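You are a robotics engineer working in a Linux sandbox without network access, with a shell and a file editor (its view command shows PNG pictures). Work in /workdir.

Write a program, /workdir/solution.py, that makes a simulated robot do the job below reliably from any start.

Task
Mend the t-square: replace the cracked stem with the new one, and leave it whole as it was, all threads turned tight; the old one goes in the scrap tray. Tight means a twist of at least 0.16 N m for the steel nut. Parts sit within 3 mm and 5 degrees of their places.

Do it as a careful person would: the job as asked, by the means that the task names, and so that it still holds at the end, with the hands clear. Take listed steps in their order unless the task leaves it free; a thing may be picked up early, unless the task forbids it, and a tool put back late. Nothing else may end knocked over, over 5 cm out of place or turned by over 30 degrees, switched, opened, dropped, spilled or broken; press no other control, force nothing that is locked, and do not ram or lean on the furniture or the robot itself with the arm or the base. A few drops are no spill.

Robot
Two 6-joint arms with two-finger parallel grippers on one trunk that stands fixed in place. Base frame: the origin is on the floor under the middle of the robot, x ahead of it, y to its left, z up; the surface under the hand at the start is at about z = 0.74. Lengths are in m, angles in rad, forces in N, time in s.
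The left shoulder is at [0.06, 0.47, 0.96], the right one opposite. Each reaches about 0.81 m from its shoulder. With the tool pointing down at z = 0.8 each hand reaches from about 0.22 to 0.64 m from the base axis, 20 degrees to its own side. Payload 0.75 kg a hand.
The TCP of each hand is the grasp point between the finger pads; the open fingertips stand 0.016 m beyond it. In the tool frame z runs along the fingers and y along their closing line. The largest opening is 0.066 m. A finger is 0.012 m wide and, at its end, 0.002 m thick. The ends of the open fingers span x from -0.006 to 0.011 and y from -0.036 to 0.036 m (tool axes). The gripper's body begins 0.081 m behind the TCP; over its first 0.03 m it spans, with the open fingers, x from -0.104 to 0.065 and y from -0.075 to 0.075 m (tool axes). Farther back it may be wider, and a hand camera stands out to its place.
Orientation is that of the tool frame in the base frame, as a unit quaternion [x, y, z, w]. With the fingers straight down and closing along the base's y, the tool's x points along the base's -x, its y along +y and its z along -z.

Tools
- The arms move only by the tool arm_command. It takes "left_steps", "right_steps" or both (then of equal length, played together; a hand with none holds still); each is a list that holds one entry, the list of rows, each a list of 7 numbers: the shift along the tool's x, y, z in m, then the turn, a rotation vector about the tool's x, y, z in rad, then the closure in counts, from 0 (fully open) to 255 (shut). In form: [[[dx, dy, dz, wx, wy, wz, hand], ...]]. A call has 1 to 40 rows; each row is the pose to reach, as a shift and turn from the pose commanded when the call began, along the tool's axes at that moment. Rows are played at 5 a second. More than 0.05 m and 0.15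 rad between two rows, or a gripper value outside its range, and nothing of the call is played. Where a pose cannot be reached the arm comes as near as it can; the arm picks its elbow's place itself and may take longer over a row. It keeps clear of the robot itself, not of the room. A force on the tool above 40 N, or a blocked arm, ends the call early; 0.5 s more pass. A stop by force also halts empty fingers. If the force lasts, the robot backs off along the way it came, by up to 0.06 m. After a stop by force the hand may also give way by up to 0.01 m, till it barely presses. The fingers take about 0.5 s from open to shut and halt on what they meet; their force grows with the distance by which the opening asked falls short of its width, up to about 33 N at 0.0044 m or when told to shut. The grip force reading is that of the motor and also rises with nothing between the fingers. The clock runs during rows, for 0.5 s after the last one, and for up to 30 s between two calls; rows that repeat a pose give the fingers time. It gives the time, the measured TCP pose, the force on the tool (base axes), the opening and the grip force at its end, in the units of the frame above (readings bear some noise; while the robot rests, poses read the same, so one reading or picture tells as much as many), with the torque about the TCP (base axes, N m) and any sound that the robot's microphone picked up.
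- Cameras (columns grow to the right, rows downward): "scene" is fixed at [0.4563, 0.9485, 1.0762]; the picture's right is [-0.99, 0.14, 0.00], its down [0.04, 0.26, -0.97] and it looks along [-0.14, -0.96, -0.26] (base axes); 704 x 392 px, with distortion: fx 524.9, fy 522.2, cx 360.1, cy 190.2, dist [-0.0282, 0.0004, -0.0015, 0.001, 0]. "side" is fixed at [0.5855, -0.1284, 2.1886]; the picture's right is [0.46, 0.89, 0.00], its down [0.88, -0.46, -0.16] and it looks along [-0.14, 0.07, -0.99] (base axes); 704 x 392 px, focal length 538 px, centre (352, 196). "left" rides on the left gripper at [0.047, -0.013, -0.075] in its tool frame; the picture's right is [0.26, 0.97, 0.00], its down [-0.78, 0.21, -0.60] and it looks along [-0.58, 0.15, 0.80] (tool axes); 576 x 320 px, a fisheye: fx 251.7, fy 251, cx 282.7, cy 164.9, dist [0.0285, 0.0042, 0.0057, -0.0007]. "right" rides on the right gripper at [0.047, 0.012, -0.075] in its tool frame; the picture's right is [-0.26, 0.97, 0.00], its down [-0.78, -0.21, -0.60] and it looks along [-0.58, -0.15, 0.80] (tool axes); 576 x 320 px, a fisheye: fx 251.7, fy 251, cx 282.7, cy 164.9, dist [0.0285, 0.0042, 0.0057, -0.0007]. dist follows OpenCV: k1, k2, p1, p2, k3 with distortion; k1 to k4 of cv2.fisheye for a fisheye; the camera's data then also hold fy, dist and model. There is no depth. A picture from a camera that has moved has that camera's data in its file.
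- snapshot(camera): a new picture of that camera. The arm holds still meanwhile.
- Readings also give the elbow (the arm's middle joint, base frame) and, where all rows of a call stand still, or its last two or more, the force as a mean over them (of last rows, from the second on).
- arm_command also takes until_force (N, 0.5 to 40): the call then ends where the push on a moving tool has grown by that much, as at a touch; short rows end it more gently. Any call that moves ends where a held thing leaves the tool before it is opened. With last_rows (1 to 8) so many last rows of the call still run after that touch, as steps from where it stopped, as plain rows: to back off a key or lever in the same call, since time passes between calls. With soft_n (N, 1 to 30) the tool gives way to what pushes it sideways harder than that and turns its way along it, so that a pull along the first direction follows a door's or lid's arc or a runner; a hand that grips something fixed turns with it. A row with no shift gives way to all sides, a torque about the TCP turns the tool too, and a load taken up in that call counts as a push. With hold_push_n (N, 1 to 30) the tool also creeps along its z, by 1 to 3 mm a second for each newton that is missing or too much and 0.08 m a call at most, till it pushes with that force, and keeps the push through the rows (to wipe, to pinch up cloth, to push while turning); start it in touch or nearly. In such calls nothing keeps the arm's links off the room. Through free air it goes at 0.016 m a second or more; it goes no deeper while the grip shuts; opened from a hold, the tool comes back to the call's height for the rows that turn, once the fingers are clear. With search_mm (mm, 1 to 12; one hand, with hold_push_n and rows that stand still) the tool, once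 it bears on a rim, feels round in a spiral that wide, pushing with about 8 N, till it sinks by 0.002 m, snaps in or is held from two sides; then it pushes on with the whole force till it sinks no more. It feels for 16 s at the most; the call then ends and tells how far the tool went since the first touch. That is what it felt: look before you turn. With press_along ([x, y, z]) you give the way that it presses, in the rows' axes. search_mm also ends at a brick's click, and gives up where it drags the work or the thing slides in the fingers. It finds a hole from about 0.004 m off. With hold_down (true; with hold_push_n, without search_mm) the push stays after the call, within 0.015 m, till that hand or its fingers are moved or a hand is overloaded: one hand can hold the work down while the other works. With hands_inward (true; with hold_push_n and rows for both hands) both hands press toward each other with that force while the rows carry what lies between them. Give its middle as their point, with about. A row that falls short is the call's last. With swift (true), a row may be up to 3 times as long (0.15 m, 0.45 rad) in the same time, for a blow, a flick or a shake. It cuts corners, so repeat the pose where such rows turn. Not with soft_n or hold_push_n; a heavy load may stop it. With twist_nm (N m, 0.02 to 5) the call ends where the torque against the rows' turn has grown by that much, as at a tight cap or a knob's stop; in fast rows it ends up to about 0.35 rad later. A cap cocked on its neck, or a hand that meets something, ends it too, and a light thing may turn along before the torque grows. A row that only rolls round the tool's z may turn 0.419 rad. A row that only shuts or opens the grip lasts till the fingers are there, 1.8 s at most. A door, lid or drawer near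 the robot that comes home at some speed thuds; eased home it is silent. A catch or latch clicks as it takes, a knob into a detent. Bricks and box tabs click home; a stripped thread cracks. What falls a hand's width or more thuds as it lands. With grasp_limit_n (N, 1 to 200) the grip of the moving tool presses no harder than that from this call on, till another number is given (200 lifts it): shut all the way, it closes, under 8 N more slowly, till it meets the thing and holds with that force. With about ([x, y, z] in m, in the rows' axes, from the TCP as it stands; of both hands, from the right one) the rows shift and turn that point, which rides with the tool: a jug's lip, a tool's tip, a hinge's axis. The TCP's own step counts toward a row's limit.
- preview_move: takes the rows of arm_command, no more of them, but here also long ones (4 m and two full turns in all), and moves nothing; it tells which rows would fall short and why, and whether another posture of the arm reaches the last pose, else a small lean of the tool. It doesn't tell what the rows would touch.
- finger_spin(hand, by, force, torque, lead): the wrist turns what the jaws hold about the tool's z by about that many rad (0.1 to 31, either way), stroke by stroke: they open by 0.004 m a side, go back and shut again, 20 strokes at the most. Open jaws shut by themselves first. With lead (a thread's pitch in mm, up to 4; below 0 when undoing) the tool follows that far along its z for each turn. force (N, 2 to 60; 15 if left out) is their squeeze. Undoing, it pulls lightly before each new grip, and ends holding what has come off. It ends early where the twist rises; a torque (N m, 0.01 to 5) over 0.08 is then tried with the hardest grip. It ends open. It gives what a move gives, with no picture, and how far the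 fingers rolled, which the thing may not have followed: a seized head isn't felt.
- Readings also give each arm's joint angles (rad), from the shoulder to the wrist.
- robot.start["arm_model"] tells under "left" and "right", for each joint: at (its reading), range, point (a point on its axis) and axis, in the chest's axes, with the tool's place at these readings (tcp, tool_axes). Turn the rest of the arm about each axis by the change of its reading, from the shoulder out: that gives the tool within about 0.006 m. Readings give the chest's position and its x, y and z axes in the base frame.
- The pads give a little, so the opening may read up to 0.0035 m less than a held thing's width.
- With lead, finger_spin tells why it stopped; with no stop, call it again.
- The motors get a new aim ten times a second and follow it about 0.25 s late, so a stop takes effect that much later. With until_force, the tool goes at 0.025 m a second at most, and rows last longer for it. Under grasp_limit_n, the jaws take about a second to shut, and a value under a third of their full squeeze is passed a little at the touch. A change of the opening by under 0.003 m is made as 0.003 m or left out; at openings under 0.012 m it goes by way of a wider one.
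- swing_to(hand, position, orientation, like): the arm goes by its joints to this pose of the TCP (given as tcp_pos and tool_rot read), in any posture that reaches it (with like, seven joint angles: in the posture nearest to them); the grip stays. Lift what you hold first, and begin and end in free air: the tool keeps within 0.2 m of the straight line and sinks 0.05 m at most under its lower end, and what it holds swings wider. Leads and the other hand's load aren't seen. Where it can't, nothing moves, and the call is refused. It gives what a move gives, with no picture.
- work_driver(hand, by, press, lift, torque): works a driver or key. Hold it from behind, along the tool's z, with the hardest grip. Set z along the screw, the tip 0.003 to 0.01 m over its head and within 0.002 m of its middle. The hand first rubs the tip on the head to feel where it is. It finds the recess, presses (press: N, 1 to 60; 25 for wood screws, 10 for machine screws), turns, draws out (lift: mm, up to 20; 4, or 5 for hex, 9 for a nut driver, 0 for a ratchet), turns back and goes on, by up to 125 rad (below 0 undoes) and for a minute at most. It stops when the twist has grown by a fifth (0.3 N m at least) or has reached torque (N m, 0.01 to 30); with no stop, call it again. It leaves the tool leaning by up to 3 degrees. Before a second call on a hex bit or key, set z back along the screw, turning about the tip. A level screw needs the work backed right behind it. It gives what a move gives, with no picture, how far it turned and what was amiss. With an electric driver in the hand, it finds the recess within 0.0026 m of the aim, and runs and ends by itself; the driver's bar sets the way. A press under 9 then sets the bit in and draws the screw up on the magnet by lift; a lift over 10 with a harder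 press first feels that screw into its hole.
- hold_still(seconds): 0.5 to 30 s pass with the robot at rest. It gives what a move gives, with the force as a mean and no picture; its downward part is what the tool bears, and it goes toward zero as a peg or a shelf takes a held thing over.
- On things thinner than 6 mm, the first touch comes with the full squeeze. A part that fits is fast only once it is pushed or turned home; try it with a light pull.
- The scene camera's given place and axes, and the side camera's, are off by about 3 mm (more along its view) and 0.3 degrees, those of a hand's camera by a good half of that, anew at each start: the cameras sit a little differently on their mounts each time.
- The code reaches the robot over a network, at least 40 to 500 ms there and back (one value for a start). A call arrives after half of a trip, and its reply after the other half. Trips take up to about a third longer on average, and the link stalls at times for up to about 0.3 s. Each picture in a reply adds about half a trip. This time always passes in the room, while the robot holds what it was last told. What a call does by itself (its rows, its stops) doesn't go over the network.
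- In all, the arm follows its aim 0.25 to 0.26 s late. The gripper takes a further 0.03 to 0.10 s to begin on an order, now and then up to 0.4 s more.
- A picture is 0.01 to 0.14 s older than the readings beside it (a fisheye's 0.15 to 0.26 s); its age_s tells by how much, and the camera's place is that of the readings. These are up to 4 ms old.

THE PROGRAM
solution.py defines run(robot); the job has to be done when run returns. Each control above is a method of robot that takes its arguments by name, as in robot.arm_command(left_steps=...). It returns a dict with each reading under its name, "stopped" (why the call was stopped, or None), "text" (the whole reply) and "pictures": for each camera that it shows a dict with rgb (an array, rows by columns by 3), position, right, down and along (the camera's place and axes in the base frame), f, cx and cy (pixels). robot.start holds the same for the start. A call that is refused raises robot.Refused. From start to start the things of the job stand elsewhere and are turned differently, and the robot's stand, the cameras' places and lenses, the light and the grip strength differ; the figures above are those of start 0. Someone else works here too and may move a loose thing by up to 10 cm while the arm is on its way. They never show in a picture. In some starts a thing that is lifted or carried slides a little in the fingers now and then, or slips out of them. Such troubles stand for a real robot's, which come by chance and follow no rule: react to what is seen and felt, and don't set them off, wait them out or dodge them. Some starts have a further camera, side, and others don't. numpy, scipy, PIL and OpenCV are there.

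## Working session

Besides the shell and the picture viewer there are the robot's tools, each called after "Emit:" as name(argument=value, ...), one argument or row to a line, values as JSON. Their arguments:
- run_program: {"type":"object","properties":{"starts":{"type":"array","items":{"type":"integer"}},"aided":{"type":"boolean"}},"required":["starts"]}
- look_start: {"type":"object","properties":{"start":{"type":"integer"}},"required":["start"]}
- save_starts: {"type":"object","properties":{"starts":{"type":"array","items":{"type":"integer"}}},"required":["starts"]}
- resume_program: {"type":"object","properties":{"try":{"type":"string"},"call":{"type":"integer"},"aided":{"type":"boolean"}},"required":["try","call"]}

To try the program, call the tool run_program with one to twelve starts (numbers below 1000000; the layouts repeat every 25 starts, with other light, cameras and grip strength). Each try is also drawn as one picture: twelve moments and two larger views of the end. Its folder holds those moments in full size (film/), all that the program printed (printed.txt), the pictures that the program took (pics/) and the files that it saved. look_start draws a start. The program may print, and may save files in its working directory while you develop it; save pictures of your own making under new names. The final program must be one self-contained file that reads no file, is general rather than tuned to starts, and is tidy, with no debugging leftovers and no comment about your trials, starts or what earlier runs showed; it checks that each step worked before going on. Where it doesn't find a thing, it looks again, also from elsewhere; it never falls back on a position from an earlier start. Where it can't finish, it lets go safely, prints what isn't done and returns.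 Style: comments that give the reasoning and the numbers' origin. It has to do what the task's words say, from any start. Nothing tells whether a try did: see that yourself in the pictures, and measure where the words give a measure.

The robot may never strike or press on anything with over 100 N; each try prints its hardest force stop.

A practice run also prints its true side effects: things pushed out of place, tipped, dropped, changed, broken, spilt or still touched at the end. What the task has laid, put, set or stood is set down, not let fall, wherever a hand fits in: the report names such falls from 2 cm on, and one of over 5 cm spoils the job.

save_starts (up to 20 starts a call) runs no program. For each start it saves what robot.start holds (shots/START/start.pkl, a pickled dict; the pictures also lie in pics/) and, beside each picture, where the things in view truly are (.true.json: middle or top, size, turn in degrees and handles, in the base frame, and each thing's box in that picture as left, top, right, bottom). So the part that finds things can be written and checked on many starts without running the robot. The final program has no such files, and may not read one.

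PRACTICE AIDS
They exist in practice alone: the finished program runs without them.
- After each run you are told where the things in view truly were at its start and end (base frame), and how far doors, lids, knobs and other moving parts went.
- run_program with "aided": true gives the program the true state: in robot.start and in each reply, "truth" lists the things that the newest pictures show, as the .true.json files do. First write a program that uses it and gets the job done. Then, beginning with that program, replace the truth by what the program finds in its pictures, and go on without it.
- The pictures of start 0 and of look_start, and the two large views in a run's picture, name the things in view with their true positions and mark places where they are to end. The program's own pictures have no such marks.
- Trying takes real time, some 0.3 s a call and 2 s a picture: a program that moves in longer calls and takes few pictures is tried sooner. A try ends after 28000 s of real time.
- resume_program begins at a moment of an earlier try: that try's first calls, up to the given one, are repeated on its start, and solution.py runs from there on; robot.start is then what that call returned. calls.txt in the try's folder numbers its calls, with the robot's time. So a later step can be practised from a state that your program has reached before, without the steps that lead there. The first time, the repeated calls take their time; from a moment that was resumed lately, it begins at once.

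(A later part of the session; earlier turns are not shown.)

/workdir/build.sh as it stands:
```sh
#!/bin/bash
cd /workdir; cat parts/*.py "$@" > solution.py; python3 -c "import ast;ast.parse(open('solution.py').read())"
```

```bash
cd /workdir && cat parts/50_world* parts/60_eyes*
```

```text
# ---------------------------------------------------------------- what is where

MAT = 0.74


class Thing:
    """Something that stands on the mat; its x, y and yaw are part of the map."""

    def __init__(self, name, shape, index):
        self.name, self.shape, self.span = name, shape, slice(index, index + 3)
        self.known = False


class Map:
    """A Kalman filter over both arms' joint offsets and the things' places.

    A picture shows only how a thing lies to the camera. But things lie level at known heights,
    which gives the hand's true lean and height, and the arm's travel between pictures sorts
    out the rest.
    """

    def __init__(self, arms):
        self.arms = arms
        self.spans = {arm: slice(6 * k, 6 * k + 6) for k, arm in enumerate(arms)}
        self.state = np.zeros(6 * len(arms))
        self.covariance = np.zeros((len(self.state),) * 2)
        self.last = {arm: arm.read for arm in arms}
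        for arm in arms:
            self.doubt(arm, 5 * MM, 3.5 * DEG, MIDDLING)  # "some millimetres and mostly 2 to 6 degrees"

    def add(self, name, shape):
        thing = Thing(name, shape, len(self.state))
        self.state = np.r_[self.state, 0, 0, 0]
        self.covariance = np.pad(self.covariance, (0, 3))
        return thing

    def pose(self, thing):
        x, y, yaw = self.state[thing.span]
        return flat_pose(x, y, MAT, yaw)

    def move(self, thing, T):
        self.state[thing.span] = T[0, 3], T[1, 3], yaw_of(T)

    def loosen(self, thing, shift, angle):
        self.covariance[thing.span, thing.span] += np.diag([shift, shift, angle]) ** 2

    def doubt(self, arm, shift, angle, q):
        """Lets the arm's offsets be off by as much more as moves its tool that far in posture q."""
        J = arm.true_pose(q)[1]
        back = np.linalg.solve(J.T @ J + 1e-3 * np.eye(6), J.T)
        self.covariance[self.spans[arm], self.spans[arm]] += back @ spread(shift, angle) @ back.T

    def drift(self, arm):
        """Sag and backlash change with posture: by about 2 % of the way, and with the wrist's turn."""
        moved = gap(self.last[arm], arm.read)
        way, turned = np.linalg.norm(moved[:3]), np.linalg.norm(moved[3:])
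        self.last[arm] = arm.read
        self.doubt(arm, min(0.25 * MM + 0.02 * way + 0.6 * MM * turned, 4 * MM),
                   min(0.1 * DEG + 3 * DEG * way + 0.2 * DEG * turned, 1.0 * DEG), arm.q)

    def expect(self, arm, thing):
        """The thing's pose in camera axes, how the state moves it, and its covariance."""
        (tool, J), T = arm.true_pose(arm.q), self.pose(thing)
        camera = arm.mount @ inverse(tool)
        H = np.zeros((6, len(self.state)))
        H[:, self.spans[arm]] = -carry_over(camera @ pose(tool[:3, 3])) @ J
        H[:, thing.span] = carry_over(camera @ pose(T[:3, 3]))[:, [0, 1, 5]]
        return camera @ T, H, H @ self.covariance @ H.T

    def sighted(self, arm, thing, T):
        """Sets a thing's place anew, known to 8 mm and 3 degrees along the camera's line of sight."""
        self.move(thing, T)
        self.covariance[thing.span, :] = self.covariance[:, thing.span] = 0
        self.loosen(thing, 0.3, 1.0)
        seen, H, _ = self.expect(arm, thing)
        own = inverse(seen @ pose(thing.shape.points.mean(0)))
        x, y, z = own[:3, 3]
        H = np.array([[1, 0, -x / z, 0, 0, 0], [0, 1, -y / z, 0, 0, 0], [0, 0, 0, 0, 0, 1]]) @ carry_over(own) @ H
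        shared = H @ self.covariance
        self.covariance -= shared.T @ np.linalg.solve(shared @ H.T + np.diag([8 * MM, 8 * MM, 3 * DEG]) ** 2, shared)

    def correct(self, arm, thing, found):
        expected, H, prior = self.expect(arm, thing)
        gain = self.covariance @ H.T @ np.linalg.inv(prior)
        self.state = self.state + gain @ step_of(found.T @ inverse(expected))
        self.covariance = self.covariance - gain @ (prior - found.covariance) @ gain.T
        self.covariance = (self.covariance + self.covariance.T) / 2
        for each in self.arms:
            each.offset = self.state[self.spans[each]].copy()


# ---------------------------------------------------------------- the parts, and looking at them

class Part:
    """A part of the t-square. `place` is its pose on its holder: a Thing, an Arm or the mat (None)."""

    def __init__(self, name, shape, width, holder, place, home=None):
        self.name, self.shape, self.width = name, shape, width
        self.holder, self.place = holder, place
        self.home = place if home is None else home  # its pose on the jig in the whole t-square
        self.sure = True  # its place is so well known that it helps to find its holder
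        self.on_studs = home is None
        self.lost = False
        self.flat = True  # it is known to lie level
        self.undone = 0.0  # of a nut: how far it has been turned up its thread

    @property
    def known(self):
        return not self.lost and (not isinstance(self.holder, Thing) or self.holder.known)


def leeway(shift, angle, about=(0, 0, 0)):
    """Covariance of a pose in its own axes, from mm and degrees about one of its points."""
    A = carry_over(pose(about))
    return A @ spread(np.array(shift) * MM, np.array(angle) * DEG) @ A.T


class Bench:
    """What is known of the work, and the hand cameras that keep it up to date."""

    # Shares of the expected edges that show. A third or so lines up with something by chance,
    # and the wider the search, the more; shade and glare hide up to half of them.
    GONE, FOUND, SURE = 0.33, 0.5, 0.62

    CELL = 3 * MM  # of the chart, which covers all that the left hand reaches
    CHART = np.stack(np.meshgrid(np.arange(0.2, 0.7, CELL), np.arange(-0.2, 0.65, CELL), [MAT], indexing="ij"), -1)[:, :, 0]

    def __init__(self, robot):
        self.robot = robot
        self.bare = np.zeros(self.CHART.shape[:2], bool)
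        self.left, self.right = Arm(robot, "left"), Arm(robot, "right")
        self.map = Map([self.left, self.right])
        self.jig = self.map.add("setting jig", JIG)
        self.tray = self.map.add("scrap tray", TRAY)
        self.board = self.map.add("spare stem board", BOARD)
        self.things = [self.jig, self.tray, self.board]
        self.old = Part("cracked stem", STEM, STEM_WIDTH, self.jig, pose(UP * STEM_SEAT))
        self.new = Part("new stem", STEM, STEM_WIDTH, self.board, pose(UP * BOARD_SEAT), self.old.home)
        self.strip = Part("clamp strip", STRIP, STRIP_WIDTH, self.jig, pose(UP * STRIP_SEAT))
        self.nuts = [Part(name, NUT, NUT_WIDTH, self.jig, pose((0, y, NUT_SEAT)))
                     for name, y in (("first nut", -STUD_Y), ("second nut", STUD_Y))]
        self.parts = [self.old, self.new, self.strip] + self.nuts

    def where(self, item):
        if item is None:
            return pose()
        if isinstance(item, Arm):
            return item.tool
        if isinstance(item, Part):
            return self.where(item.holder) @ item.place
        return self.map.pose(item)

    def hand_to(self, part, holder):
        """The part stays where it is, but moves with another holder from now on."""
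        part.place = inverse(self.where(holder)) @ self.where(part)
        part.holder, part.sure, part.on_studs = holder, False, False

    def lose(self, part):
        self.hand_to(part, None)
        part.lost, part.flat = True, False
        return Setback(f"the {part.name} is not where it was")

    def regain(self, item):
        """Notes that something has been found again; a part may turn out to be on its studs still."""
        if item in self.things:
            item.known = True
            return
        item.lost = False
        seen = inverse(self.where(self.jig)) @ self.where(item)
        askew = abs(yaw_of(seen)) > 4 * DEG and item not in self.nuts
        if np.linalg.norm((seen - item.home)[:2, 3]) < 4 * MM and seen[2, 3] < STUD_TOP and not askew:
            item.holder, item.on_studs, item.flat = self.jig, True, True
            item.place = pose(np.r_[item.home[:2, 3], max(seen[2, 3], item.home[2, 3])])

    def held_by(self, arm):
        return [part for part in self.parts if part.holder is arm]

    def height_at(self, points, without=()):
        """How high over the mat things stand at these places, and whether tray or board is there."""
        eye = np.r_[points[:, :2].mean(0), MAT + 100]
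        rays = unit(np.c_[points[:, :2], np.full(len(points), MAT)] - eye)
        height, taken = np.zeros(len(points)), np.zeros(len(points), bool)
        for item in self.things + self.parts:
            if item.known and item not in [*without, *self.held_by(self.left), *self.held_by(self.right)]:
                depth = item.shape.hit(pose(-eye) @ self.where(item), rays)[0]
                height = np.maximum(height, 100 + depth * rays[:, 2])
                taken |= np.isfinite(depth) & (item in (self.tray, self.board))
        return height, taken

    # ---- pictures

    def snap(self, arm):
        view = View(self.robot.snapshot(camera=arm.side)["pictures"][arm.side])
        self.map.drift(arm)
        if arm.mount is None:
            # The camera sits some mm off its given place; the fingers' outline shows how.
            arm.mount = inverse(view.pose) @ arm.read
            found = fit(lambda T: finger_edges(view, T, arm.opening), arm.mount, spread(2 * MM, 0.12 * DEG))
            note("mount", found.support, inverse(found.T)[:3, 3] * 1e3)  # DEV
            if found.support > self.FOUND:
                arm.mount = found.T
        view.arm, view.hidden = arm, finger_mask(view, arm.mount, arm.opening)
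        return view

    @staticmethod
    def camera(view):
        """From base axes to those of a picture's camera."""
        return view.arm.mount @ inverse(view.arm.tool)

    def scenery(self, view, without):
        """Shapes and poses, in camera axes, of all else that lies about."""
        return [(item.shape, self.camera(view) @ self.where(item))
                for item in self.things + self.parts if item not in without and item.known]

    def match(self, view, shape, T, covariance, without):
        """Fits a shape among the others; pose and covariance are in camera axes."""
        others = self.scenery(view, without)
        return fit(lambda T: visible_edges(view, shape, T, others, view.hidden), T, covariance)

    def loaded(self, thing):
        """A thing's shape together with the parts on it, and those parts."""
        riders = [part for part in self.parts if part.holder is thing and part.sure]
        return Group([(thing.shape, pose())] + [(part.shape, part.place) for part in riders]), riders

    def measure(self, view, thing):
        shape, riders = self.loaded(thing)
        T, _, covariance = self.map.expect(view.arm, thing)
        return self.match(view, shape, T, covariance, [thing] + riders)

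    def look(self, view, thing):
        """Corrects the map by a picture of a thing. False if it has gone; a poor view tells nothing."""
        found = near = self.measure(view, thing)
        if near.expected >= 50 and near.support <= self.FOUND:
            covariance = self.map.covariance.copy()
            self.map.loosen(thing, 8 * MM, 2 * DEG)
            self.map.doubt(view.arm, 2 * MM, 1 * DEG, view.arm.q)
            found = self.measure(view, thing)
            if found.support <= self.SURE:
                found, self.map.covariance = near, covariance
        b = inverse(self.where(thing)) @ view.arm.tool  # DEV
        if found.support > self.FOUND and found.count >= 25:
            self.map.correct(view.arm, thing, found)
        a = inverse(self.where(thing)) @ view.arm.tool  # DEV
        note("look", thing.name, "%.2f %d/%d" % (found.support, found.count, found.expected), "WIDE" * (found is not near), gap(b, a)[:3] * 1e3, gap(b, a)[3:] / DEG, "off", view.arm.offset / DEG); keep(view, thing.name, found)  # DEV
        return found.expected < 50 or found.support > self.GONE

    def see(self, view, part, covariance, widen=(3,)):
        """Corrects a part's place by a picture; `covariance` is its leeway in its own axes.

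        True if the part shows, False if it is not there, None if the view is too dark to tell.
        """
        T = self.camera(view) @ self.where(part)
        covariance = carry_over(T) @ covariance @ carry_over(T).T
        found = self.match(view, part.shape, T, covariance, [part])
        for scale in widen:
            if found.support < 0.7:
                # A wider search has more chances to fit by luck, so it has to be clearly better.
                wider = self.match(view, part.shape, T, scale**2 * covariance, [part])
                if wider.share > max(found.share + 0.1, self.FOUND):
                    found = wider
        d = step_of(inverse(T) @ found.T); note("see", part.name, "%.2f %.2f %.2f %d" % (found.support, found.share, found.missing, found.count), d[:3] * 1e3, d[3:] / DEG); keep(view, part.name, found)  # DEV
        if found.support > self.FOUND:
            part.place = part.place @ inverse(T) @ found.T
            return True
        return False if found.missing > self.GONE else None

    def chart(self, view):
        """Notes where a picture shows the bare mat: there is table, and nothing stands on it."""
        pixels = view.project(apply(self.camera(view), self.CHART))
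        clear = view.inside(pixels) & (view.sample(view.hidden, pixels) == 0)
        self.bare |= clear & (colours_at(view, pixels, clear)[..., 0] > 0.6)

    def candidates(self, view, item):
        """Likely poses of a thing or part anywhere in the picture, but for what the hand hides."""
        pixels = np.stack(np.meshgrid(np.arange(view.width), np.arange(view.height)), -1).reshape(-1, 2)
        view.blocked = view.hidden.copy()
        for part in self.held_by(view.arm):
            depth = part.shape.hit(view.arm.mount @ part.place, view.rays(pixels))[0]
            view.blocked += np.isfinite(depth).reshape(view.hidden.shape)
        shape = self.loaded(item)[0] if item in self.things else item.shape
        by_colour = shape not in (NUT, STRIP)
        # Whatever is sought has its top between 5 and 55 mm over the mat.
        return likely_poses(view, self.camera(view), shape, MAT + 0.02, by_colour, 4 if by_colour else 12)

    def spot_thing(self, view, thing, final):
        """Searches a whole picture for a thing and puts it on the map, for good if `final`."""
        best = (0, None, None)
        for T in self.candidates(view, thing):
            self.map.sighted(view.arm, thing, T)
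            found = self.measure(view, thing)
            note("spot", thing.name, T[:2, 3], "%.0f" % (yaw_of(T) / DEG), "%.2f %d" % (found.support, found.count))  # DEV
            if found.support > (self.SURE if final else self.FOUND) and found.count >= 60:
                best = max(best, (found.count * found.support, found, T), key=lambda entry: entry[0])
        score, found, T = best
        if score:
            self.map.sighted(view.arm, thing, T)
            if final:
                self.map.correct(view.arm, thing, found)
            keep(view, thing.name, found)  # DEV
        return score > 0

    def spot_part(self, view, part):
        """Searches a whole picture for a part that may lie anywhere, and not quite level."""
        best, camera, top = (0, None), self.camera(view), part.shape.points[:, 2].max()
        if part.shape is not STEM:
            # The strip's round ends look just like a nut, so edges that are accounted for are left out.
            edges = visible_edges(view, Group(self.scenery(view, [part])), pose())
            for pixel, along in zip(edges.pixels, edges.along):
                cv2.polylines(view.hidden, [np.rint([pixel - 3 * along, pixel + 3 * along]).astype(np.int32)], False, 1, 2)
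        eye, middle = inverse(camera)[:3, 3], part.shape.points.mean(0)
        twins = [other for other in self.parts if other.shape is part.shape and other.known]
        for T in self.candidates(view, part):
            # The picture gives its line of sight; the part lies where that first meets a support.
            sight = apply(T, middle * [1, 1, 0]) - eye
            for height in np.arange(0.05, -0.001, -0.002):
                place = eye + sight * (MAT + height + top - eye[2]) / sight[2]
                T = pose(place - UP * top, T[:3, :3]) @ pose(-middle * [1, 1, 0])
                if self.support(part, T) > height - MM:
                    break
            if any(np.linalg.norm(apply(self.where(twin), middle) - apply(T, middle)) < 0.015 for twin in twins):
                continue
            A = carry_over(camera @ T)
            found = self.match(view, part.shape, camera @ T, A @ leeway((4, 4, 4), (4, 4, 3), middle) @ A.T, [part])
            T = inverse(camera) @ found.T
            note("spot", part.name, T[:3, 3], "%.0f" % (yaw_of(T) / DEG), "%.2f %d" % (found.support, found.count), height, self.support(part, T))  # DEV
            if (found.share > self.SURE and found.count >= min(len(part.shape.points) / 4, 100)
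                    and T[2, 3] > MAT + self.support(part, T) - 6 * MM
                    and (part.shape is STEM or self.colourless(view, part.shape, found.T))):
                best = max(best, (found.count * found.support, T), key=lambda entry: entry[0])
                keep(view, part.name, found)  # DEV
        score, T = best
        if score:
            # The strip looks the same from both ends; it will have turned the lesser way.
            flipped = part is self.strip and T[:3, 0] @ part.place[:3, 0] < 0
            part.place = T @ flat_pose(0, 0, 0, np.pi * flipped)
        return score > 0

    @staticmethod
    def colourless(view, shape, T):
        """Whether a shape's top looks like steel: grey in the light, a little warmer in the shade."""
        rim = shape.points[(shape.owner == 0) & (shape.points[:, 2] == shape.prisms[0].high)]
        top = view.sample(view.log, view.project(apply(T, rim * [0.65, 0.75, 1]))[None])[0]
        return np.linalg.norm(np.median(hues(top), 0) - [0.08, 0.12]) < 0.19

    def support(self, part, T):
        """The height of what a part at T would lie on: the highest under a fifth of its rim."""
        return np.percentile(self.height_at(apply(T, part.shape.points[::3]), [part])[0], 80)
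```

```bash
cd /workdir && cat parts/70_hands*
```

```text
# ---------------------------------------------------------------- finding, taking and setting down

def pinch(point, facing, lean, depth):
    """The tool with its pads at a point and its tips `depth` beyond, leaning back from `facing`."""
    axes = turn(UP * facing) @ turn((0, -lean, 0)) @ downward(0)
    return pose(point, axes) @ pose((-3 * MM, 0, depth - TIP))  # the tip's middle is 3 mm off the TCP


class Hands(Bench):
    """The moves that every step is made of."""

    CLEAR = 0.09  # with the TCP this high over the mat, the fingertips pass over everything
    ROOM = 0.015  # the jaws open this much wider than a part
    SPARE = 0.008  # reach kept in hand for what a closer look may change

    def travel(self, arm, T):
        """To a pose by way of the clear height."""
        now, level = arm.tool, max(MAT + self.CLEAR, T[2, 3])
        if np.linalg.norm(now[:2, 3] - T[:2, 3]) < 0.008 and abs(wrap(heading(now) - heading(T))) < 0.2:
            return arm.go(T, speed=0.06)
        ways = [raised(now, min(level, MAT + self.CLEAR) - now[2, 3])] if now[2, 3] < MAT + self.CLEAR - 0.005 else []
        arm.go(*ways, raised(T, level - T[2, 3]), T)

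    def check(self, arm, *things):
        """Takes a picture and makes sure by it that things are where they were."""
        view = self.snap(arm)
        for thing in things:
            if thing is self.tray:  # its thin walls look alike, so it is never taken as well known
                self.map.loosen(thing, 5 * MM, 1.5 * DEG)
            if not self.look(view, thing):
                thing.known = False
                raise Setback(f"the {thing.name} is not where it was")
        return view

    # ---- searching

    def look_out(self, points, height):
        """Takes the nearer hand to where its camera sees some points of the mat; None if it cannot."""
        point = np.mean(points, 0)
        arm, other = (self.left, self.right) if point[1] > -0.1 else (self.right, self.left)
        out = unit(np.r_[point - arm.chain.shoulder[:2], 0])
        # A held stem would swing far, so with one the hand keeps its heading.
        carrying = any(part.shape is STEM for part in self.held_by(arm))
        R = arm.tool[:3, :3] if carrying else downward(np.arctan2(out[1], out[0]) / 2)
        # The camera is 75 mm over the TCP and 47 mm behind it. Its view begins straight below it
        # and is free of the fingers around 20 degrees ahead of that.
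        behind = unit(R[:, 0] * [1, 1, 0])
        behind *= max(np.tan(20 * DEG) * (height + 0.075) - 0.047, ((points - point) @ behind[:2]).max())
        for back in np.arange(0, 0.2, 0.02):
            T = pose(np.r_[point, MAT + height] + behind - back * out, R)
            T[0, 3] = max(T[0, 3], 0.24)  # clear of the trunk
            if arm.reaches(T, 0.015):
                if np.linalg.norm((T - other.tool)[:2, 3]) < 0.25 and not self.held_by(other):
                    self.stand_by(other)
                self.travel(arm, T)
                return self.snap(arm)
        return None

    def stand_by(self, arm):
        """Takes a hand out of the other's way, to its own side."""
        self.travel(arm, pose((0.34, np.sign(arm.chain.shoulder[1]) * 0.3, MAT + 0.2), downward(0)))

    def find(self, item, near=None):
        """Searches for a lost thing or part: around a point first, then all over the table."""
        thing = item in self.things
        outline = lambda: apply(self.where(item), item.shape.points)[:, :2]
        near = outline().mean(0) if near is None else np.array(near)
        # A nut has to be some 25 pixels wide to be told from other things.
        height = 0.24 if thing or item.shape is STEM else 0.11
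        around = [near + 0.09 * np.array([np.cos(a), np.sin(a)]) for a in np.arange(6) * np.pi / 3]
        table = [np.array([x, y]) for x in np.arange(0.34, 0.7, 1.1 * height) for y in np.arange(-0.45, 0.46, 0.15)]
        for point in [near] + around + sorted(table, key=lambda p: np.linalg.norm(p - near)):
            # What one picture shows has to show again in a second, aimed straight at it.
            for final in (False, True):
                view = self.look_out(outline(), 0.85 * height) if final else self.look_out(point[None], height)
                if view is None:
                    break
                if not thing and self.jig.known:
                    self.jig.known = self.look(view, self.jig)
                if not (self.spot_thing(view, item, final) if thing else self.spot_part(view, item)):
                    break
            else:
                return self.regain(item)
        raise Setback(f"the {item.name} is nowhere to be seen")

    # ---- taking

    @staticmethod
    def holds(arm, part):
        # The pads give, so the opening reads up to 3.5 mm less than the width.
        return -3.5 * MM < arm.opening - part.width < 1.5 * MM

    def see_lying(self, view, part):
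        """Where a part lies. On the bare mat, less is known of the camera's own height and lean."""
        shift, angle = (3, 2) if not part.flat else ((2, 2, 0.5), (0.3, 0.3, 2)) if part.holder else ((2, 2, 1.2), (0.5, 0.5, 2))
        if self.see(view, part, leeway(shift, angle, part.shape.points.mean(0))) is False:
            raise self.lose(part)

    def see_held(self, view, part):
        """Where a held part is in the fingers: it can slide and swivel between the pads."""
        A = carry_over(inverse(part.place) @ pose(UP * 0.012))
        free = spread(np.array([1.5, 0.5, 1.5]) * MM, np.array([1, 3, 0.7]) * DEG)
        if not self.holds(view.arm, part) or self.see(view, part, A @ free @ A.T, (3, 8)) is False:
            raise Setback(f"the {part.name} has slipped in the fingers")

    def gripping(self, part, grip):
        """The tool's pose for a grip (in the part's axes), kept off what lies beside the part."""
        T = self.where(part) @ grip
        tips = apply(T, [(x * MM, side * (part.width / 2 + y * MM), TIP + 0.7 * MM)
                         for x in (-2.6, 3, 8.4) for y in (3, 7, 11) for side in (1, -1)])
        return raised(T, max(0, (MAT + self.height_at(tips, [part])[0] - tips[:, 2]).max() + 0.3 * MM))

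    def choose(self, arm, part, grips):
        """The first of some grips that the arm reaches and that leaves the fingers room."""
        for grip in grips:
            T = self.gripping(part, grip)
            if (T[2, 3] - (self.where(part) @ grip)[2, 3] < 4.5 * MM
                    and all(arm.reaches(raised(T, up), self.SPARE / 2) for up in (0, 0.05))):
                return grip
        return None

    def shut_on(self, arm, part):
        arm.jaws(0)
        if not self.holds(arm, part):
            if arm.opening < part.width / 2 and not isinstance(part.holder, Arm):
                raise self.lose(part)
            raise Setback(f"the fingers did not get hold of the {part.name}")

    def take_over(self, arm, part, grip):
        """Notes that the part is in the hand. The pads have drawn it to their middle and in line."""
        self.hand_to(part, arm)
        part.place = nudge(step_of(part.place @ grip) * [1, 0, 1, 1, 1, 0]) @ inverse(grip)

    def take(self, arm, part, grips):
        """Picks a part up by one of some grips, and lifts it straight till it is above the studs."""
        if part.holder is not arm:
            grip = self.choose(arm, part, grips)
            if grip is None:
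                self.lose(part)  # it may only have been seen wrongly
                raise Setback(f"the {arm.side} hand cannot get at the {part.name}")
            self.travel(arm, raised(self.gripping(part, grip), 0.035))
            arm.jaws(part.width + self.ROOM)
            for _ in range(2):  # once from above, once with the fingers around it
                self.see_lying(self.check(arm, part.holder or self.jig), part)
                part.sure = False
                if arm.tool[2, 3] > self.gripping(part, grip)[2, 3] + 0.01:
                    arm.go(self.gripping(part, grip), speed=0.04)
            arm.settle(self.gripping(part, grip))
            rep(arm, "at " + part.name, self.where(part))  # DEV
            self.shut_on(arm, part)
            self.take_over(arm, part, grip)
        self.lift(arm, part)

    def lift(self, arm, part):
        rise = MAT + STUD_TOP + 0.012 - self.where(part)[2, 3]
        if rise > 0.003:
            arm.rise(rise, speed=0.04)
        self.see_held(self.check(arm, self.jig) if arm is self.left else self.snap(arm), part)

    # ---- setting down

    def level(self, part, position):
        """A level pose at a position, turned as the part is now."""
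        return flat_pose(*position, yaw_of(self.where(part)))

    def free_place(self, arm, part):
        """The nearest pose at which the held part can lie flat, with room for the fingers around it."""
        height, taken = (a.reshape(self.bare.shape) for a in self.height_at(self.CHART.reshape(-1, 3)))
        unknown = ~self.bare & (height < MM)
        distance = lambda to: self.CELL * cv2.distanceTransform((~to).astype(np.uint8), cv2.DIST_L2, 3)
        home, spots = self.where(self.jig) @ part.home, []
        # On the jig's plate a part stays in view of the studs, which is worth a longer way.
        for base, extra in ((PLATE_TOP, 0), (0, 0.06)):
            free = ((distance(taken | (np.abs(height - base) > MM)) > 0.006) & (distance(height > base + MM) > 0.022)
                    & ((distance(unknown) > 0.012) | (base > 0)))
            cells = np.argwhere(free[::2, ::2]) * 2
            for quarter in (0, 1, -1) if part is self.strip else (0,):
                yaw = yaw_of(self.where(part)) + quarter * np.pi / 2
                rim = np.rint(apply(flat_pose(0, 0, 0, yaw), part.shape.points[::3])[:, :2] / self.CELL).astype(int)
                rows, columns = np.clip(cells[:, None] + rim, 0, np.array(free.shape) - 1).T
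                for place in self.CHART[tuple(cells[free[rows, columns].all(0)].T)]:
                    spots.append((np.linalg.norm((place - home[:3, 3])[:2]) + extra + 0.01 * abs(quarter), place + UP * base, yaw))
        too_far = np.inf
        for _, place, yaw in sorted(spots, key=lambda entry: entry[0]):
            T, out = flat_pose(*place, yaw), np.linalg.norm((place - arm.chain.shoulder)[:2])
            if out < too_far:
                if all(arm.reaches(raised(T, up) @ inverse(part.place), 2 * self.SPARE) for up in (0, 0.06)):
                    return T
                too_far = max(out, 0.55)
        raise Setback(f"there is no free place for the {part.name}")

    def set_aside(self, arm, part):
        T = self.free_place(arm, part)
        holder = self.jig if T[2, 3] > MAT + MM else None
        spot = inverse(self.where(holder)) @ T
        at = lambda gap: raised(self.where(holder) @ spot, gap) @ inverse(part.place)
        arm.go(at(self.where(part)[2, 3] - T[2, 3]))
        if holder is None:
            self.check(arm, self.tray, self.jig)
        arm.go(at(0.012), speed=0.1)
        self.see_held(self.check(arm, self.jig), part)
        for push in (1.0, 1.5, 2.0, 2.5):
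            arm.go(at(-push * MM), speed=0.02, free=push == 1.0)
            if self.where(part)[2, 3] < T[2, 3] + 1.0 * MM:
                break
        rep(arm, "set down", T)  # DEV
        self.release(arm, part, holder, spot[2, 3])
        arm.rise(0.035, speed=0.08)
        self.see_lying(self.check(arm, self.jig), part)
        part.sure = True

    def release(self, arm, part, holder, height):
        """Opens the jaws over a support, at `height` in its holder's axes."""
        arm.jaws(part.width + 0.012)
        self.hand_to(part, holder)
        part.place, part.flat = flat_pose(*part.place[:2, 3], height, yaw_of(part.place)), True

    def put_on(self, arm, part, seat):
        """Threads the held part's holes over the studs, lowers it to a height and lets go.

        A nut is first given half a turn, so that its thread holds it.
        """
        def at(height):
            T = self.where(self.jig) @ pose(np.r_[part.home[:2, 3], height])
            return (self.level(part, T[:3, 3]) if part in self.nuts else T) @ inverse(part.place)

        def sunk():
            self.see_held(self.check(arm, self.jig), part)
            S = inverse(self.where(self.jig) @ pose(np.r_[part.home[:2, 3], STUD_TOP])) @ self.where(part); note("   over studs", S[:3, 3] * 1e3, turn_of(S[:3, :3]) / DEG, arm.reply["left_force"])  # DEV
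            return MAT + STUD_TOP - self.where(part)[2, 3]

        arm.go(at(STUD_TOP + 0.012))
        for _ in range(8):
            sunk()
            arm.go(at(STUD_TOP + 4.5 * MM), speed=0.03)
            arm.settle(at(STUD_TOP + 4.5 * MM), height=2.2 * MM, point=part.place[:3, 3])
            sunk()
            arm.feel_down(at(STUD_TOP), part.place[:3, 3], 4 * MM)
            depth = sunk()
            if depth < 2 * MM:
                arm.feel_down(at(STUD_TOP - depth), part.place[:3, 3], 3.5 * MM, stir=1.6 * MM)
                depth = sunk()
            if 0.8 * MM < depth < 2 * MM:
                arm.feel_down(at(STUD_TOP - depth), part.place[:3, 3], 3 * MM)
                depth = sunk()
            if depth > 2 * MM:
                break
            arm.rise(0.01, speed=0.04)
        else:
            raise Setback(f"the {part.name} did not go over the studs")
        for _ in range(6):
            height = self.where(part)[2, 3] - MAT
            if height < seat + 1.0 * MM:
                break
            arm.go(at(max(seat - 1.0 * MM, height - 8 * MM)), speed=0.025, free=False)
            rep(arm, "lowering", self.where(self.jig))  # DEV
        sunk()
        if part in self.nuts and arm.upright:
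            arm.wind(min(arm.rolled + np.pi, STROKE / 2))
        self.release(arm, part, self.jig, seat)
        part.place, part.on_studs = pose(np.r_[part.home[:2, 3], seat]), True

    def recover(self):
        """After a setback: makes sure what the hands still hold, and lifts them clear."""
        for arm in (self.left, self.right):
            for part in self.held_by(arm):
                arm.jaws(0)
                if not self.holds(arm, part):
                    self.lose(part)
            if not self.held_by(arm) and arm.closure == 255:
                arm.jaws(max(arm.opening + 0.012, 0.03))
            rise = MAT + self.CLEAR - arm.tool[2, 3]
            if rise > 0.003:
                arm.rise(rise, speed=0.05)
```

```bash
cd /workdir && cat parts/80_job*
```

```text
# ---------------------------------------------------------------- the job

class Job(Hands):
    THREAD = 6 * MM  # a nut rises this far before it is free, 1 mm a turn
    NUT_GRIP = TIP + 4.5 * MM  # height of the TCP over a nut: the pads cover its knurled ring
    TRIES = 6

    def __init__(self, robot):
        super().__init__(robot)
        self.slid = pose()  # how far the jig has been drawn from where it stood

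    # ---- getting ready

    def survey(self):
        """Finds jig, tray and board, and where the mat is bare."""
        for arm in (self.right, self.left):
            arm.go(pose((0.34, np.sign(arm.chain.shoulder[1]) * 0.23, MAT + 0.28), downward(0)))
        for thing, y in ((self.jig, 0.05), (self.tray, 0.3), (self.board, -0.35)):
            if not thing.known:
                self.find(thing, (0.45, y))
        # Once both hands have seen the jig, each knows where the other is.
        middle = apply(self.where(self.jig), (0.14, 0, 0))
        for point in ((middle[0] - 0.05, min(middle[1], -0.12)), (0.36, 0.35), (0.36, 0.1)):
            view = self.look_out(np.array([point]), 0.24)
            self.look(view, self.jig)
            self.chart(view)
        self.stand_by(self.right)

    def find_all(self):
        for item in self.things + self.parts:
            if not (item.known or item in self.parts and not item.lost):
                self.find(item)

    def in_reach(self, jig, spare):
        """Whether the left hand gets to both nuts upright, as it must to turn them."""
        places = [apply(jig, nut.home[:3, 3] + UP * up) for nut in self.nuts for up in (0.02, 0.05)]
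        return all(self.left.reaches(pose(place, downward(0)), spare) for place in places)

    def bring_jig_near(self):
        """Draws the jig nearer if a nut is out of reach, by the least that will do."""
        jig = self.where(self.jig)
        if self.in_reach(jig, self.SPARE):
            return
        # Drawn sideways at its head, a plate turns about a point 0.7 of its length away.
        pivot = pose((0.21, 0, 0))
        moves = sorted(((a, x, y) for a in np.arange(-24, 25, 2) * DEG for x in np.arange(-0.1, 0.101, 0.01)
                        for y in np.arange(-0.06, 0.061, 0.01)), key=lambda m: np.hypot(0.21 * m[0], 2 * np.hypot(*m[1:])))
        rim = Shape([box(-47, 327, -102, 102, 0, 1, "plate")]).points  # the plate and 12 mm around it
        for move in moves:
            at = lambda share: jig @ pivot @ flat_pose(share * move[1], share * move[2], 0, share * move[0]) @ inverse(pivot)
            if (self.in_reach(at(1), 3 * self.SPARE)
                    and not any(self.height_at(apply(at(share), rim))[1].any() for share in (0.5, 1))):
                return self.slide_jig(at(1))
        raise Setback("the nuts are out of reach")

    def slide_jig(self, goal):
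        """Takes the jig by the two stop blocks at the near end of the head and slides it along the mat."""
        arm, jig = self.left, self.jig
        for part in self.held_by(arm):
            self.set_aside(arm, part)
        goal = inverse(self.where(jig)) @ goal
        grips = [pinch((0, side * 0.058, PLATE_TOP + 4 * MM), -side * np.pi / 2, lean * DEG, 1.5 * MM)
                 for lean in (0, 10, 20, 30) for side in (-1, 1)]
        grip = next((grip for grip in grips if all(arm.reaches(raised(self.where(jig) @ T @ grip, up), self.SPARE)
                                                   for T in (pose(), goal) for up in (0, 0.07))), None)
        if grip is None:
            raise Setback("the setting jig is out of reach")
        self.travel(arm, raised(self.where(jig) @ grip, 0.035))
        arm.jaws(OPENING)
        for _ in range(2):
            self.check(arm, jig)
            arm.go(self.where(jig) @ grip, speed=0.04)
        arm.settle(self.where(jig) @ grip)
        arm.jaws(0)
        if abs(arm.opening - 0.053) > 0.003:  # the blocks' outer faces are 54 mm apart
            raise Setback("the fingers did not get hold of the setting jig")
        self.check(arm, jig)
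        goal, beyond = self.where(jig) @ goal, np.zeros(6)
        for tries in range(5):
            before = self.where(jig)
            hold = inverse(before) @ arm.tool
            way = gap(arm.tool, goal @ hold)
            note("slide", way[:2] * 1e3, way[5] / DEG, arm.reply["left_force"], arm.reply["left_ft_torque"], tr("setting jig"))  # DEV
            if np.linalg.norm(way[:2]) < 2 * MM and abs(way[5]) < 1.5 * DEG:
                break
            # The drag holds the soft joints back, so what they fell short is added to the aim.
            beyond += way * [1, 1, 0, 0, 0, 0.3] * (tries > 0)
            arm.go(shifted(goal @ hold, np.clip(beyond, -0.015, 0.015)), speed=0.025, free=False)
            self.map.move(jig, arm.tool @ inverse(hold))
            self.map.loosen(jig, 3 * MM, 2 * DEG)
            self.check(arm, jig)
            self.slid = self.where(jig) @ inverse(before) @ self.slid
        arm.jaws(OPENING)
        arm.rise(0.04, speed=0.06)
        self.map.loosen(jig, 1 * MM, 1 * DEG)
        self.check(arm, jig)

    def put_jig_back(self):
        if np.abs(self.slid - pose()).max() > 0:
            self.slide_jig(inverse(self.slid) @ self.where(self.jig))

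    # ---- the nuts

    def nut_grips(self, nut):
        """Upright on its axis, the wrist turned as little as will do."""
        straight = self.left.bearing(self.where(nut)) - yaw_of(self.where(nut))
        return [pose(UP * self.NUT_GRIP, downward(straight + a * DEG)) for a in (0, 30, -30, 60, -60, 90)]

    def grip_on_stud(self, nut, start, inset=0.0):
        """Winds the open hand to `start` and takes a nut on its stud. Gives its rise over the seat.

        With `inset` the nut comes that much nearer to the pads' middle, off the wrist's axis.
        """
        arm = self.left
        over = lambda: pose(self.where(nut)[:3, 3] + UP * self.NUT_GRIP, downward(heading(arm.tool))) @ pose((-inset, 0, 0))
        if np.linalg.norm((over() - arm.tool)[:3, 3]) > 0.008 or not arm.upright:
            self.travel(arm, raised(self.where(nut) @ self.nut_grips(nut)[0], 0.025))
        arm.jaws(NUT_WIDTH + 0.02)
        # As the wrist winds back, the fingertips sweep over the strip.
        clearance = arm.tool[2, 3] - TIP - MAT - NUT_SEAT
        if clearance < 4 * MM:
            arm.rise(6 * MM - clearance, speed=0.04)
        arm.wind(start)
        if (arm.tool - over())[2, 3] > 0.012:
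            self.check(arm, self.jig)
            arm.go(raised(over(), 2 * MM), speed=0.04)
        nut.sure = False
        self.map.loosen(self.jig, 0.7 * MM, 0.3 * DEG)  # turning a nut may shift the jig a little
        if not self.see(self.check(arm, self.jig), nut, leeway((0.3, 0.3, 1), 0.3)):
            raise self.lose(nut)
        rise = float(np.clip((nut.place - nut.home)[2, 3], 0, self.THREAD))
        nut.place = raised(nut.home, rise)
        arm.settle(over())
        rep(arm, "grip", self.where(nut))  # DEV
        self.shut_on(arm, nut)
        return rise

    def remove_nut(self, nut):
        arm, stroke = self.left, STROKE / (2 * np.pi) * MM
        for _ in range(14):
            if not nut.on_studs:
                break
            rise = self.grip_on_stud(nut, STROKE / 2)
            arm.roll(-STROKE)
            nut.place = raised(nut.home, min(rise + stroke, self.THREAD))
            # The turns count only as far as the pictures show that the nut has followed.
            nut.undone = min(nut.undone, rise + MM) + stroke
            note("undo", rise * 1e3, nut.undone * 1e3, tr("steel nut"))  # DEV
            if nut.undone > self.THREAD + 0.3 * MM:
                self.take_over(arm, nut, pose(UP * self.NUT_GRIP, downward(heading(arm.tool) - yaw_of(self.where(nut)))))
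        else:
            raise Setback(f"the {nut.name} does not come off")
        self.take(arm, nut, self.nut_grips(nut))
        arm.wind(0)
        self.set_aside(arm, nut)

    def fit_nut(self, nut):
        arm = self.left
        if not nut.on_studs:
            self.take(arm, nut, self.nut_grips(nut))
            self.put_on(arm, nut, NUT_SEAT + self.THREAD)
        for _ in range(14):
            rise = self.grip_on_stud(nut, -STROKE / 2)
            # The stop on twist comes late in fast rows, so the last turns are made at half speed.
            free = arm.roll(STROKE, rate=0.4 if rise > 1.8 * MM else 0.2, twist_nm=0.1)
            turned = arm.rolled + STROKE / 2
            rise -= turned / (2 * np.pi) * MM
            nut.place = raised(nut.home, max(rise, 0))
            rep(arm, "stroke to %.2f" % (rise * 1e3), self.where(self.jig)); note(tr("steel nut"))  # DEV
            if not free and rise > 2 * MM:
                arm.roll(-min(turned + 0.2, STROKE))  # it binds well above its seat: ease it back
            elif not free and self.tighten(nut):
                break
        else:
            raise Setback(f"the {nut.name} did not come tight")
        arm.jaws(NUT_WIDTH + 0.012)
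        arm.rise(0.03, speed=0.08)
        self.confirm(nut, 1.5 * MM)

    def tighten(self, nut):
        """Turns a seated nut on in small steps; True if it took more than the 0.16 N m asked for.

        The reading holds about 0.04 N m of the wrist's own friction and 0.025 of noise, so the
        mean of two should reach 0.28. A weak gripper slips before that, with a peak each time the
        pads ride over one of the nut's twelve corners; then two fresh grips have to reach 0.21.
        """
        arm, peaks = self.left, []
        for _ in range(4):
            self.grip_on_stud(nut, -0.3, inset=2 * MM)
            start, twists = arm.tool, [0.0]
            for _ in range(14):  # 0.2 rad to take up the give, and a twelfth of a turn
                arm.roll(0.05)
                twists.append(arm.reply[arm.side + "_ft_torque"][2])
                # Slipping pads also wander sideways, and would come off the nut in the end.
                if np.mean(twists[-2:]) > 0.28 or np.linalg.norm((arm.tool - start)[:2, 3]) > 2.5 * MM:
                    break
            peaks.append(np.convolve(twists, [0.5, 0.5]).max())
            note("tighten", twists, (arm.tool - start)[:2, 3] * 1e3, tr("steel nut"))  # DEV
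            if peaks[-1] > 0.28 or sum(peak > 0.21 for peak in peaks) >= 2:
                return True
            if peaks[-1] < 0.14:  # it is not on its seat after all
                break
        return False

    def confirm(self, part, within):
        """Makes sure by a picture that a part sits down on its seat."""
        if not self.see(self.check(self.left, self.jig), part, leeway((0.5, 0.5, 2), (2, 1, 0.5))):
            raise self.lose(part)
        note("confirm", part.name, (part.place - part.home)[:3, 3] * 1e3)  # DEV
        off = (part.place - part.home)[:3, 3]
        if max(np.linalg.norm(off[:2]), off[2]) > within:
            raise Setback(f"the {part.name} is not down on its seat")
        part.place, part.sure = part.home, True

    # ---- strip and stems

    def strip_grips(self):
        """Across the strip's middle, the tips 2.5 mm over its underside, the wrist least turned at the jig."""
        straight = self.left.bearing(self.where(self.jig)) - yaw_of(self.where(self.jig))
        facings = sorted((np.pi / 2, -np.pi / 2), key=lambda a: abs(wrap(a - straight)))
        return [pinch((0, 0, 2.5 * MM), a, lean * DEG, 0) for lean in (0, 12) for a in facings]

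    def remove_strip(self):
        self.take(self.left, self.strip, self.strip_grips())
        self.set_aside(self.left, self.strip)

    def fit_strip(self):
        self.take(self.left, self.strip, self.strip_grips())
        self.put_on(self.left, self.strip, STRIP_SEAT)
        self.left.rise(0.035, speed=0.08)
        self.confirm(self.strip, 2.5 * MM)

    def head_grips(self):
        """Across the shank just behind the head, from where the camera sees both holes.

        The tips go 2 mm past the underside, and the hand leans as far as it must to reach the seat.
        """
        grips = [pinch((49 * MM, 0, STEM_HEIGHT / 2), 0, lean * DEG, 5.5 * MM) for lean in (8, 13, 18, 23)]
        seat = self.where(self.jig) @ self.old.home
        return [grip for grip in grips[:-1] if self.left.reaches(raised(seat, 0.04) @ grip, 0.012)] + grips[-1:]

    def scrap_old_stem(self):
        arm, stem = self.left, self.old
        self.take(arm, stem, self.head_grips())
        # The tail points away from the robot, and the stem's middle goes to the tray's.
        way = 0 if np.cos(yaw_of(self.where(self.tray))) > 0 else np.pi
        at = lambda height: self.where(self.tray) @ flat_pose(0, 0, height, way) @ pose((-0.134, 0, 0)) @ inverse(stem.place)
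        # The fingertips stand out below the stem, so it is let go 5 mm over the tray's floor.
        for height, speed in ((0.065, 0.15), (0.04, 0.08), (0.016, 0.05)):
            arm.go(at(height), speed=speed)
            self.see_held(self.check(arm, self.tray), stem)
        arm.go(at(0.009), speed=0.02)
        rep(arm, "in tray"); note(tr("cracked stem"))  # DEV
        self.release(arm, stem, self.tray, 4 * MM)
        arm.rise(0.12, speed=0.1)
        self.see_lying(self.check(arm, self.tray), stem)
        if (np.abs(apply(stem.place, STEM.points)) > [0.182, 0.067, 0.02]).any():
            raise Setback("the cracked stem does not lie inside the scrap tray")

    def hand_over(self):
        """The right hand fetches the new stem by its tail and holds it out for the left."""
        left, right, stem = self.left, self.right, self.new
        grip = self.head_grips()[0]
        meeting = flat_pose(0.42, 0.15, MAT + 0.07, -np.pi / 2)  # both arms reach it with room to spare
        self.travel(left, pose((0, 0.08, 0.08)) @ meeting @ grip)
        left.jaws(OPENING)
        # Leaning back by 20 degrees, the hand keeps clear of the left one and sees the whole stem.
        self.take(right, stem, [pinch((along * MM, 0, STEM_HEIGHT / 2), np.pi, 20 * DEG, 5.5 * MM) for along in (252, 270, 212)])
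        right.go(self.level(stem, np.r_[self.where(stem)[:2, 3], meeting[2, 3]]) @ inverse(stem.place), meeting @ inverse(stem.place))
        self.see_held(self.snap(right), stem)
        place = stem.place
        for height, shift, angle in ((0.05, 8, 3), (0.02, 2, 1), (0, 1, 1)):
            T = raised(self.where(stem) @ grip, height)
            left.go(T, speed=0.08 if height else 0.04)
            if not self.see(self.snap(left), stem, leeway(shift, angle, (0.08, 0, 0))):
                stem.place = place
                raise Setback("the left hand does not see the new stem")
        left.settle(self.where(stem) @ grip)
        self.shut_on(left, stem)
        self.take_over(left, stem, grip)
        right.jaws(OPENING)
        right.rise(0.04, speed=0.15)
        self.stand_by(right)

    def fit_new_stem(self):
        arm, stem = self.left, self.new
        if stem.holder is self.right or stem.holder is not arm and self.choose(arm, stem, self.head_grips()) is None:
            self.hand_over()
        self.take(arm, stem, self.head_grips())
        self.put_on(arm, stem, STEM_SEAT)
        arm.rise(0.045, speed=0.08)
        self.confirm(stem, 2.5 * MM)

    # ---- the whole

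    def steps(self):
        first, second = self.nuts
        return [("take off the first nut", lambda: self.remove_nut(first)),
                ("take off the second nut", lambda: self.remove_nut(second)),
                ("take off the clamp strip", self.remove_strip),
                ("lay the cracked stem in the scrap tray", self.scrap_old_stem),
                ("fit the new stem", self.fit_new_stem),
                ("fit the clamp strip", self.fit_strip),
                ("screw the first nut tight", lambda: self.fit_nut(first)),
                ("screw the second nut tight", lambda: self.fit_nut(second))]

    def attempt(self, *actions):
        """Does some actions in a row, and all of them again after a setback. True once they are done."""
        for tries in range(self.TRIES):
            try:
                if tries:
                    self.recover()
                for action in actions:
                    action()
                return True
            except (Setback, self.robot.Refused) as setback:
                print(f"setback: {setback}")
                note("SETBACK", setback)  # DEV
        return False

    def let_go(self):
        """Sets down whatever is still held, and takes both hands away."""
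        for arm in (self.left, self.right):
            for part in self.held_by(arm):
                rest = self.support(part, self.where(part))
                arm.rise(MAT + rest + 2 * MM - self.where(part)[2, 3], speed=0.04)
                self.release(arm, part, None, MAT + rest)
            self.stand_by(arm)
            arm.jaws(OPENING)

    def work(self):
        undone = self.steps()
        resumed = hasattr(self, "step"); undone = undone[getattr(self, "step", 0):]  # DEV
        if resumed: self.survey = lambda: None  # DEV
        if self.attempt(self.survey):
            self.__dict__.pop("survey", None); self.step = 8 - len(undone); checkpoint(self, "s%d" % self.step)  # DEV
            while undone and self.attempt(self.find_all, self.bring_jig_near, undone[0][1]):
                undone.pop(0)
                self.step = 8 - len(undone); checkpoint(self, "s%d" % self.step)  # DEV
        missing = [name for name, _ in undone]
        if not self.attempt(self.let_go if undone else self.find_all, self.put_jig_back):
            missing.append("put the setting jig back")
        if not self.attempt(self.let_go):
            missing.append("take the hands away")
        print("not done: " + "; ".join(missing) if missing else "the t-square is mended")


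def run(robot):
    Job(robot).work()
```

```bash
cd /workdir && ./build.sh harness.py && grep -c "" solution.py && grep -n "^RESUME" solution.py | cut -c1-40
```

```text
1924
1912:RESUME=None
```

Emit:
run_program(
  starts=[51,56,66],
)

```text
start 51: the program ran to its end; ended at 732 s after 487 calls; force stops 0; side effects: none; picture: runs/022_start51/film.png
truly, at the start (base frame, m): setting jig middle [0.39, 0.069, 0.754], turned -98.0 degrees; walnut square head middle [0.408, 0.208, 0.772], turned -98.0 degrees; new stem middle [0.461, -0.255, 0.762], turned 155.0 degrees; clamp strip middle [0.408, 0.208, 0.777], turned -98.0 degrees; steel nut middle [0.377, 0.212, 0.787], turned -98.0 degrees; steel nut middle [0.44, 0.204, 0.787], turned -98.0 degrees; cracked stem middle [0.391, 0.075, 0.771], turned -98.0 degrees; scrap tray top [0.471, 0.376, 0.744], turned -7.0 degrees; scrap tray middle [0.471, 0.376, 0.755], turned -7.0 degrees; spare stem board middle [0.461, -0.255, 0.75], turned 155.0 degrees
truly, at the end (base frame, m): setting jig middle [0.39, 0.069, 0.754], turned -98.0 degrees; walnut square head middle [0.409, 0.208, 0.772], turned -98.0 degrees; new stem middle [0.391, 0.076, 0.771], turned -98.0 degrees; clamp strip middle [0.409, 0.208, 0.777], turned -98.0 degrees; steel nut middle [0.377, 0.212, 0.787], turned 158.0 degrees; steel nut middle [0.441, 0.204, 0.787], turned -124.0 degrees; cracked stem middle [0.477, 0.375, 0.746], turned -6.0 degrees; scrap tray top [0.471, 0.376, 0.744], turned -7.0 degrees; spare stem board middle [0.461, -0.255, 0.75], turned 155.0 degrees; scrap tray middle [0.471, 0.376, 0.755], turned -7.0 degrees
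the t-square is mended

start 56: the program ran to its end; ended at 879 s after 524 calls; force stops 0; side effects: none; picture: runs/022_start56/film.png
truly, at the start (base frame, m): setting jig middle [0.557, 0.05, 0.754], turned -88.0 degrees; walnut square head middle [0.554, 0.189, 0.772], turned -88.0 degrees; new stem middle [0.491, -0.241, 0.762], turned -176.0 degrees; clamp strip middle [0.554, 0.189, 0.777], turned -88.0 degrees; steel nut middle [0.522, 0.189, 0.787], turned -88.0 degrees; steel nut middle [0.586, 0.19, 0.787], turned -88.0 degrees; cracked stem middle [0.557, 0.056, 0.771], turned -88.0 degrees; scrap tray top [0.539, 0.327, 0.744], turned 3.0 degrees; scrap tray middle [0.539, 0.327, 0.755], turned 3.0 degrees; spare stem board middle [0.491, -0.241, 0.75], turned -176.0 degrees
truly, at the end (base frame, m): setting jig middle [0.557, 0.045, 0.754], turned -88.0 degrees; walnut square head middle [0.553, 0.185, 0.772], turned -89.0 degrees; new stem middle [0.558, 0.051, 0.771], turned -88.0 degrees; clamp strip middle [0.553, 0.185, 0.777], turned -88.0 degrees; steel nut middle [0.521, 0.184, 0.787], turned 97.0 degrees; steel nut middle [0.585, 0.186, 0.787], turned -125.0 degrees; cracked stem middle [0.544, 0.327, 0.746], turned 3.0 degrees; scrap tray top [0.539, 0.327, 0.744], turned 3.0 degrees; spare stem board middle [0.491, -0.241, 0.75], turned -176.0 degrees; scrap tray middle [0.539, 0.327, 0.755], turned 3.0 degrees
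setback: the right arm did not get there (stopped in row 6 (right hand): the held thing left the tool; the commanded pose is now the measured one)
the t-square is mended

start 66: the program ran to its end; ended at 1046 s after 674 calls; force stops 0; side effects: none; picture: runs/022_start66/film.png
truly, at the start (base frame, m): setting jig middle [0.422, -0.02, 0.754], turned -90.0 degrees; walnut square head middle [0.422, 0.12, 0.772], turned -90.0 degrees; new stem middle [0.526, -0.317, 0.762], turned -162.0 degrees; clamp strip middle [0.422, 0.12, 0.777], turned -90.0 degrees; steel nut middle [0.39, 0.12, 0.787], turned -90.0 degrees; steel nut middle [0.454, 0.12, 0.787], turned -90.0 degrees; cracked stem middle [0.422, -0.014, 0.771], turned -90.0 degrees; scrap tray top [0.501, 0.265, 0.744], turned 2.0 degrees; scrap tray middle [0.501, 0.265, 0.755], turned 2.0 degrees; spare stem board middle [0.526, -0.317, 0.75], turned -162.0 degrees
truly, at the end (base frame, m): setting jig middle [0.422, -0.02, 0.754], turned -90.0 degrees; walnut square head middle [0.422, 0.119, 0.772], turned -90.0 degrees; new stem middle [0.421, 0.01, 0.782], turned -88.0 degrees; clamp strip middle [0.42, 0.365, 0.744], turned -90.0 degrees; steel nut middle [0.363, 0.057, 0.76], turned -115.0 degrees; steel nut middle [0.362, 0.01, 0.76], turned -108.0 degrees; cracked stem middle [0.502, 0.264, 0.746], turned 2.0 degrees; scrap tray top [0.501, 0.265, 0.744], turned 2.0 degrees; scrap tray middle [0.501, 0.265, 0.755], turned 2.0 degrees; spare stem board middle [0.526, -0.317, 0.75], turned -162.0 degrees
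setback: the new stem is not down on its seat
setback: the new stem is not down on its seat
setback: the new stem is not down on its seat
setback: the new stem is not down on its seat
setback: the new stem has slipped in the fingers
setback: the new stem has slipped in the fingers
not done: fit the new stem; fit the clamp strip; screw the first nut tight; screw the second nut tight
```

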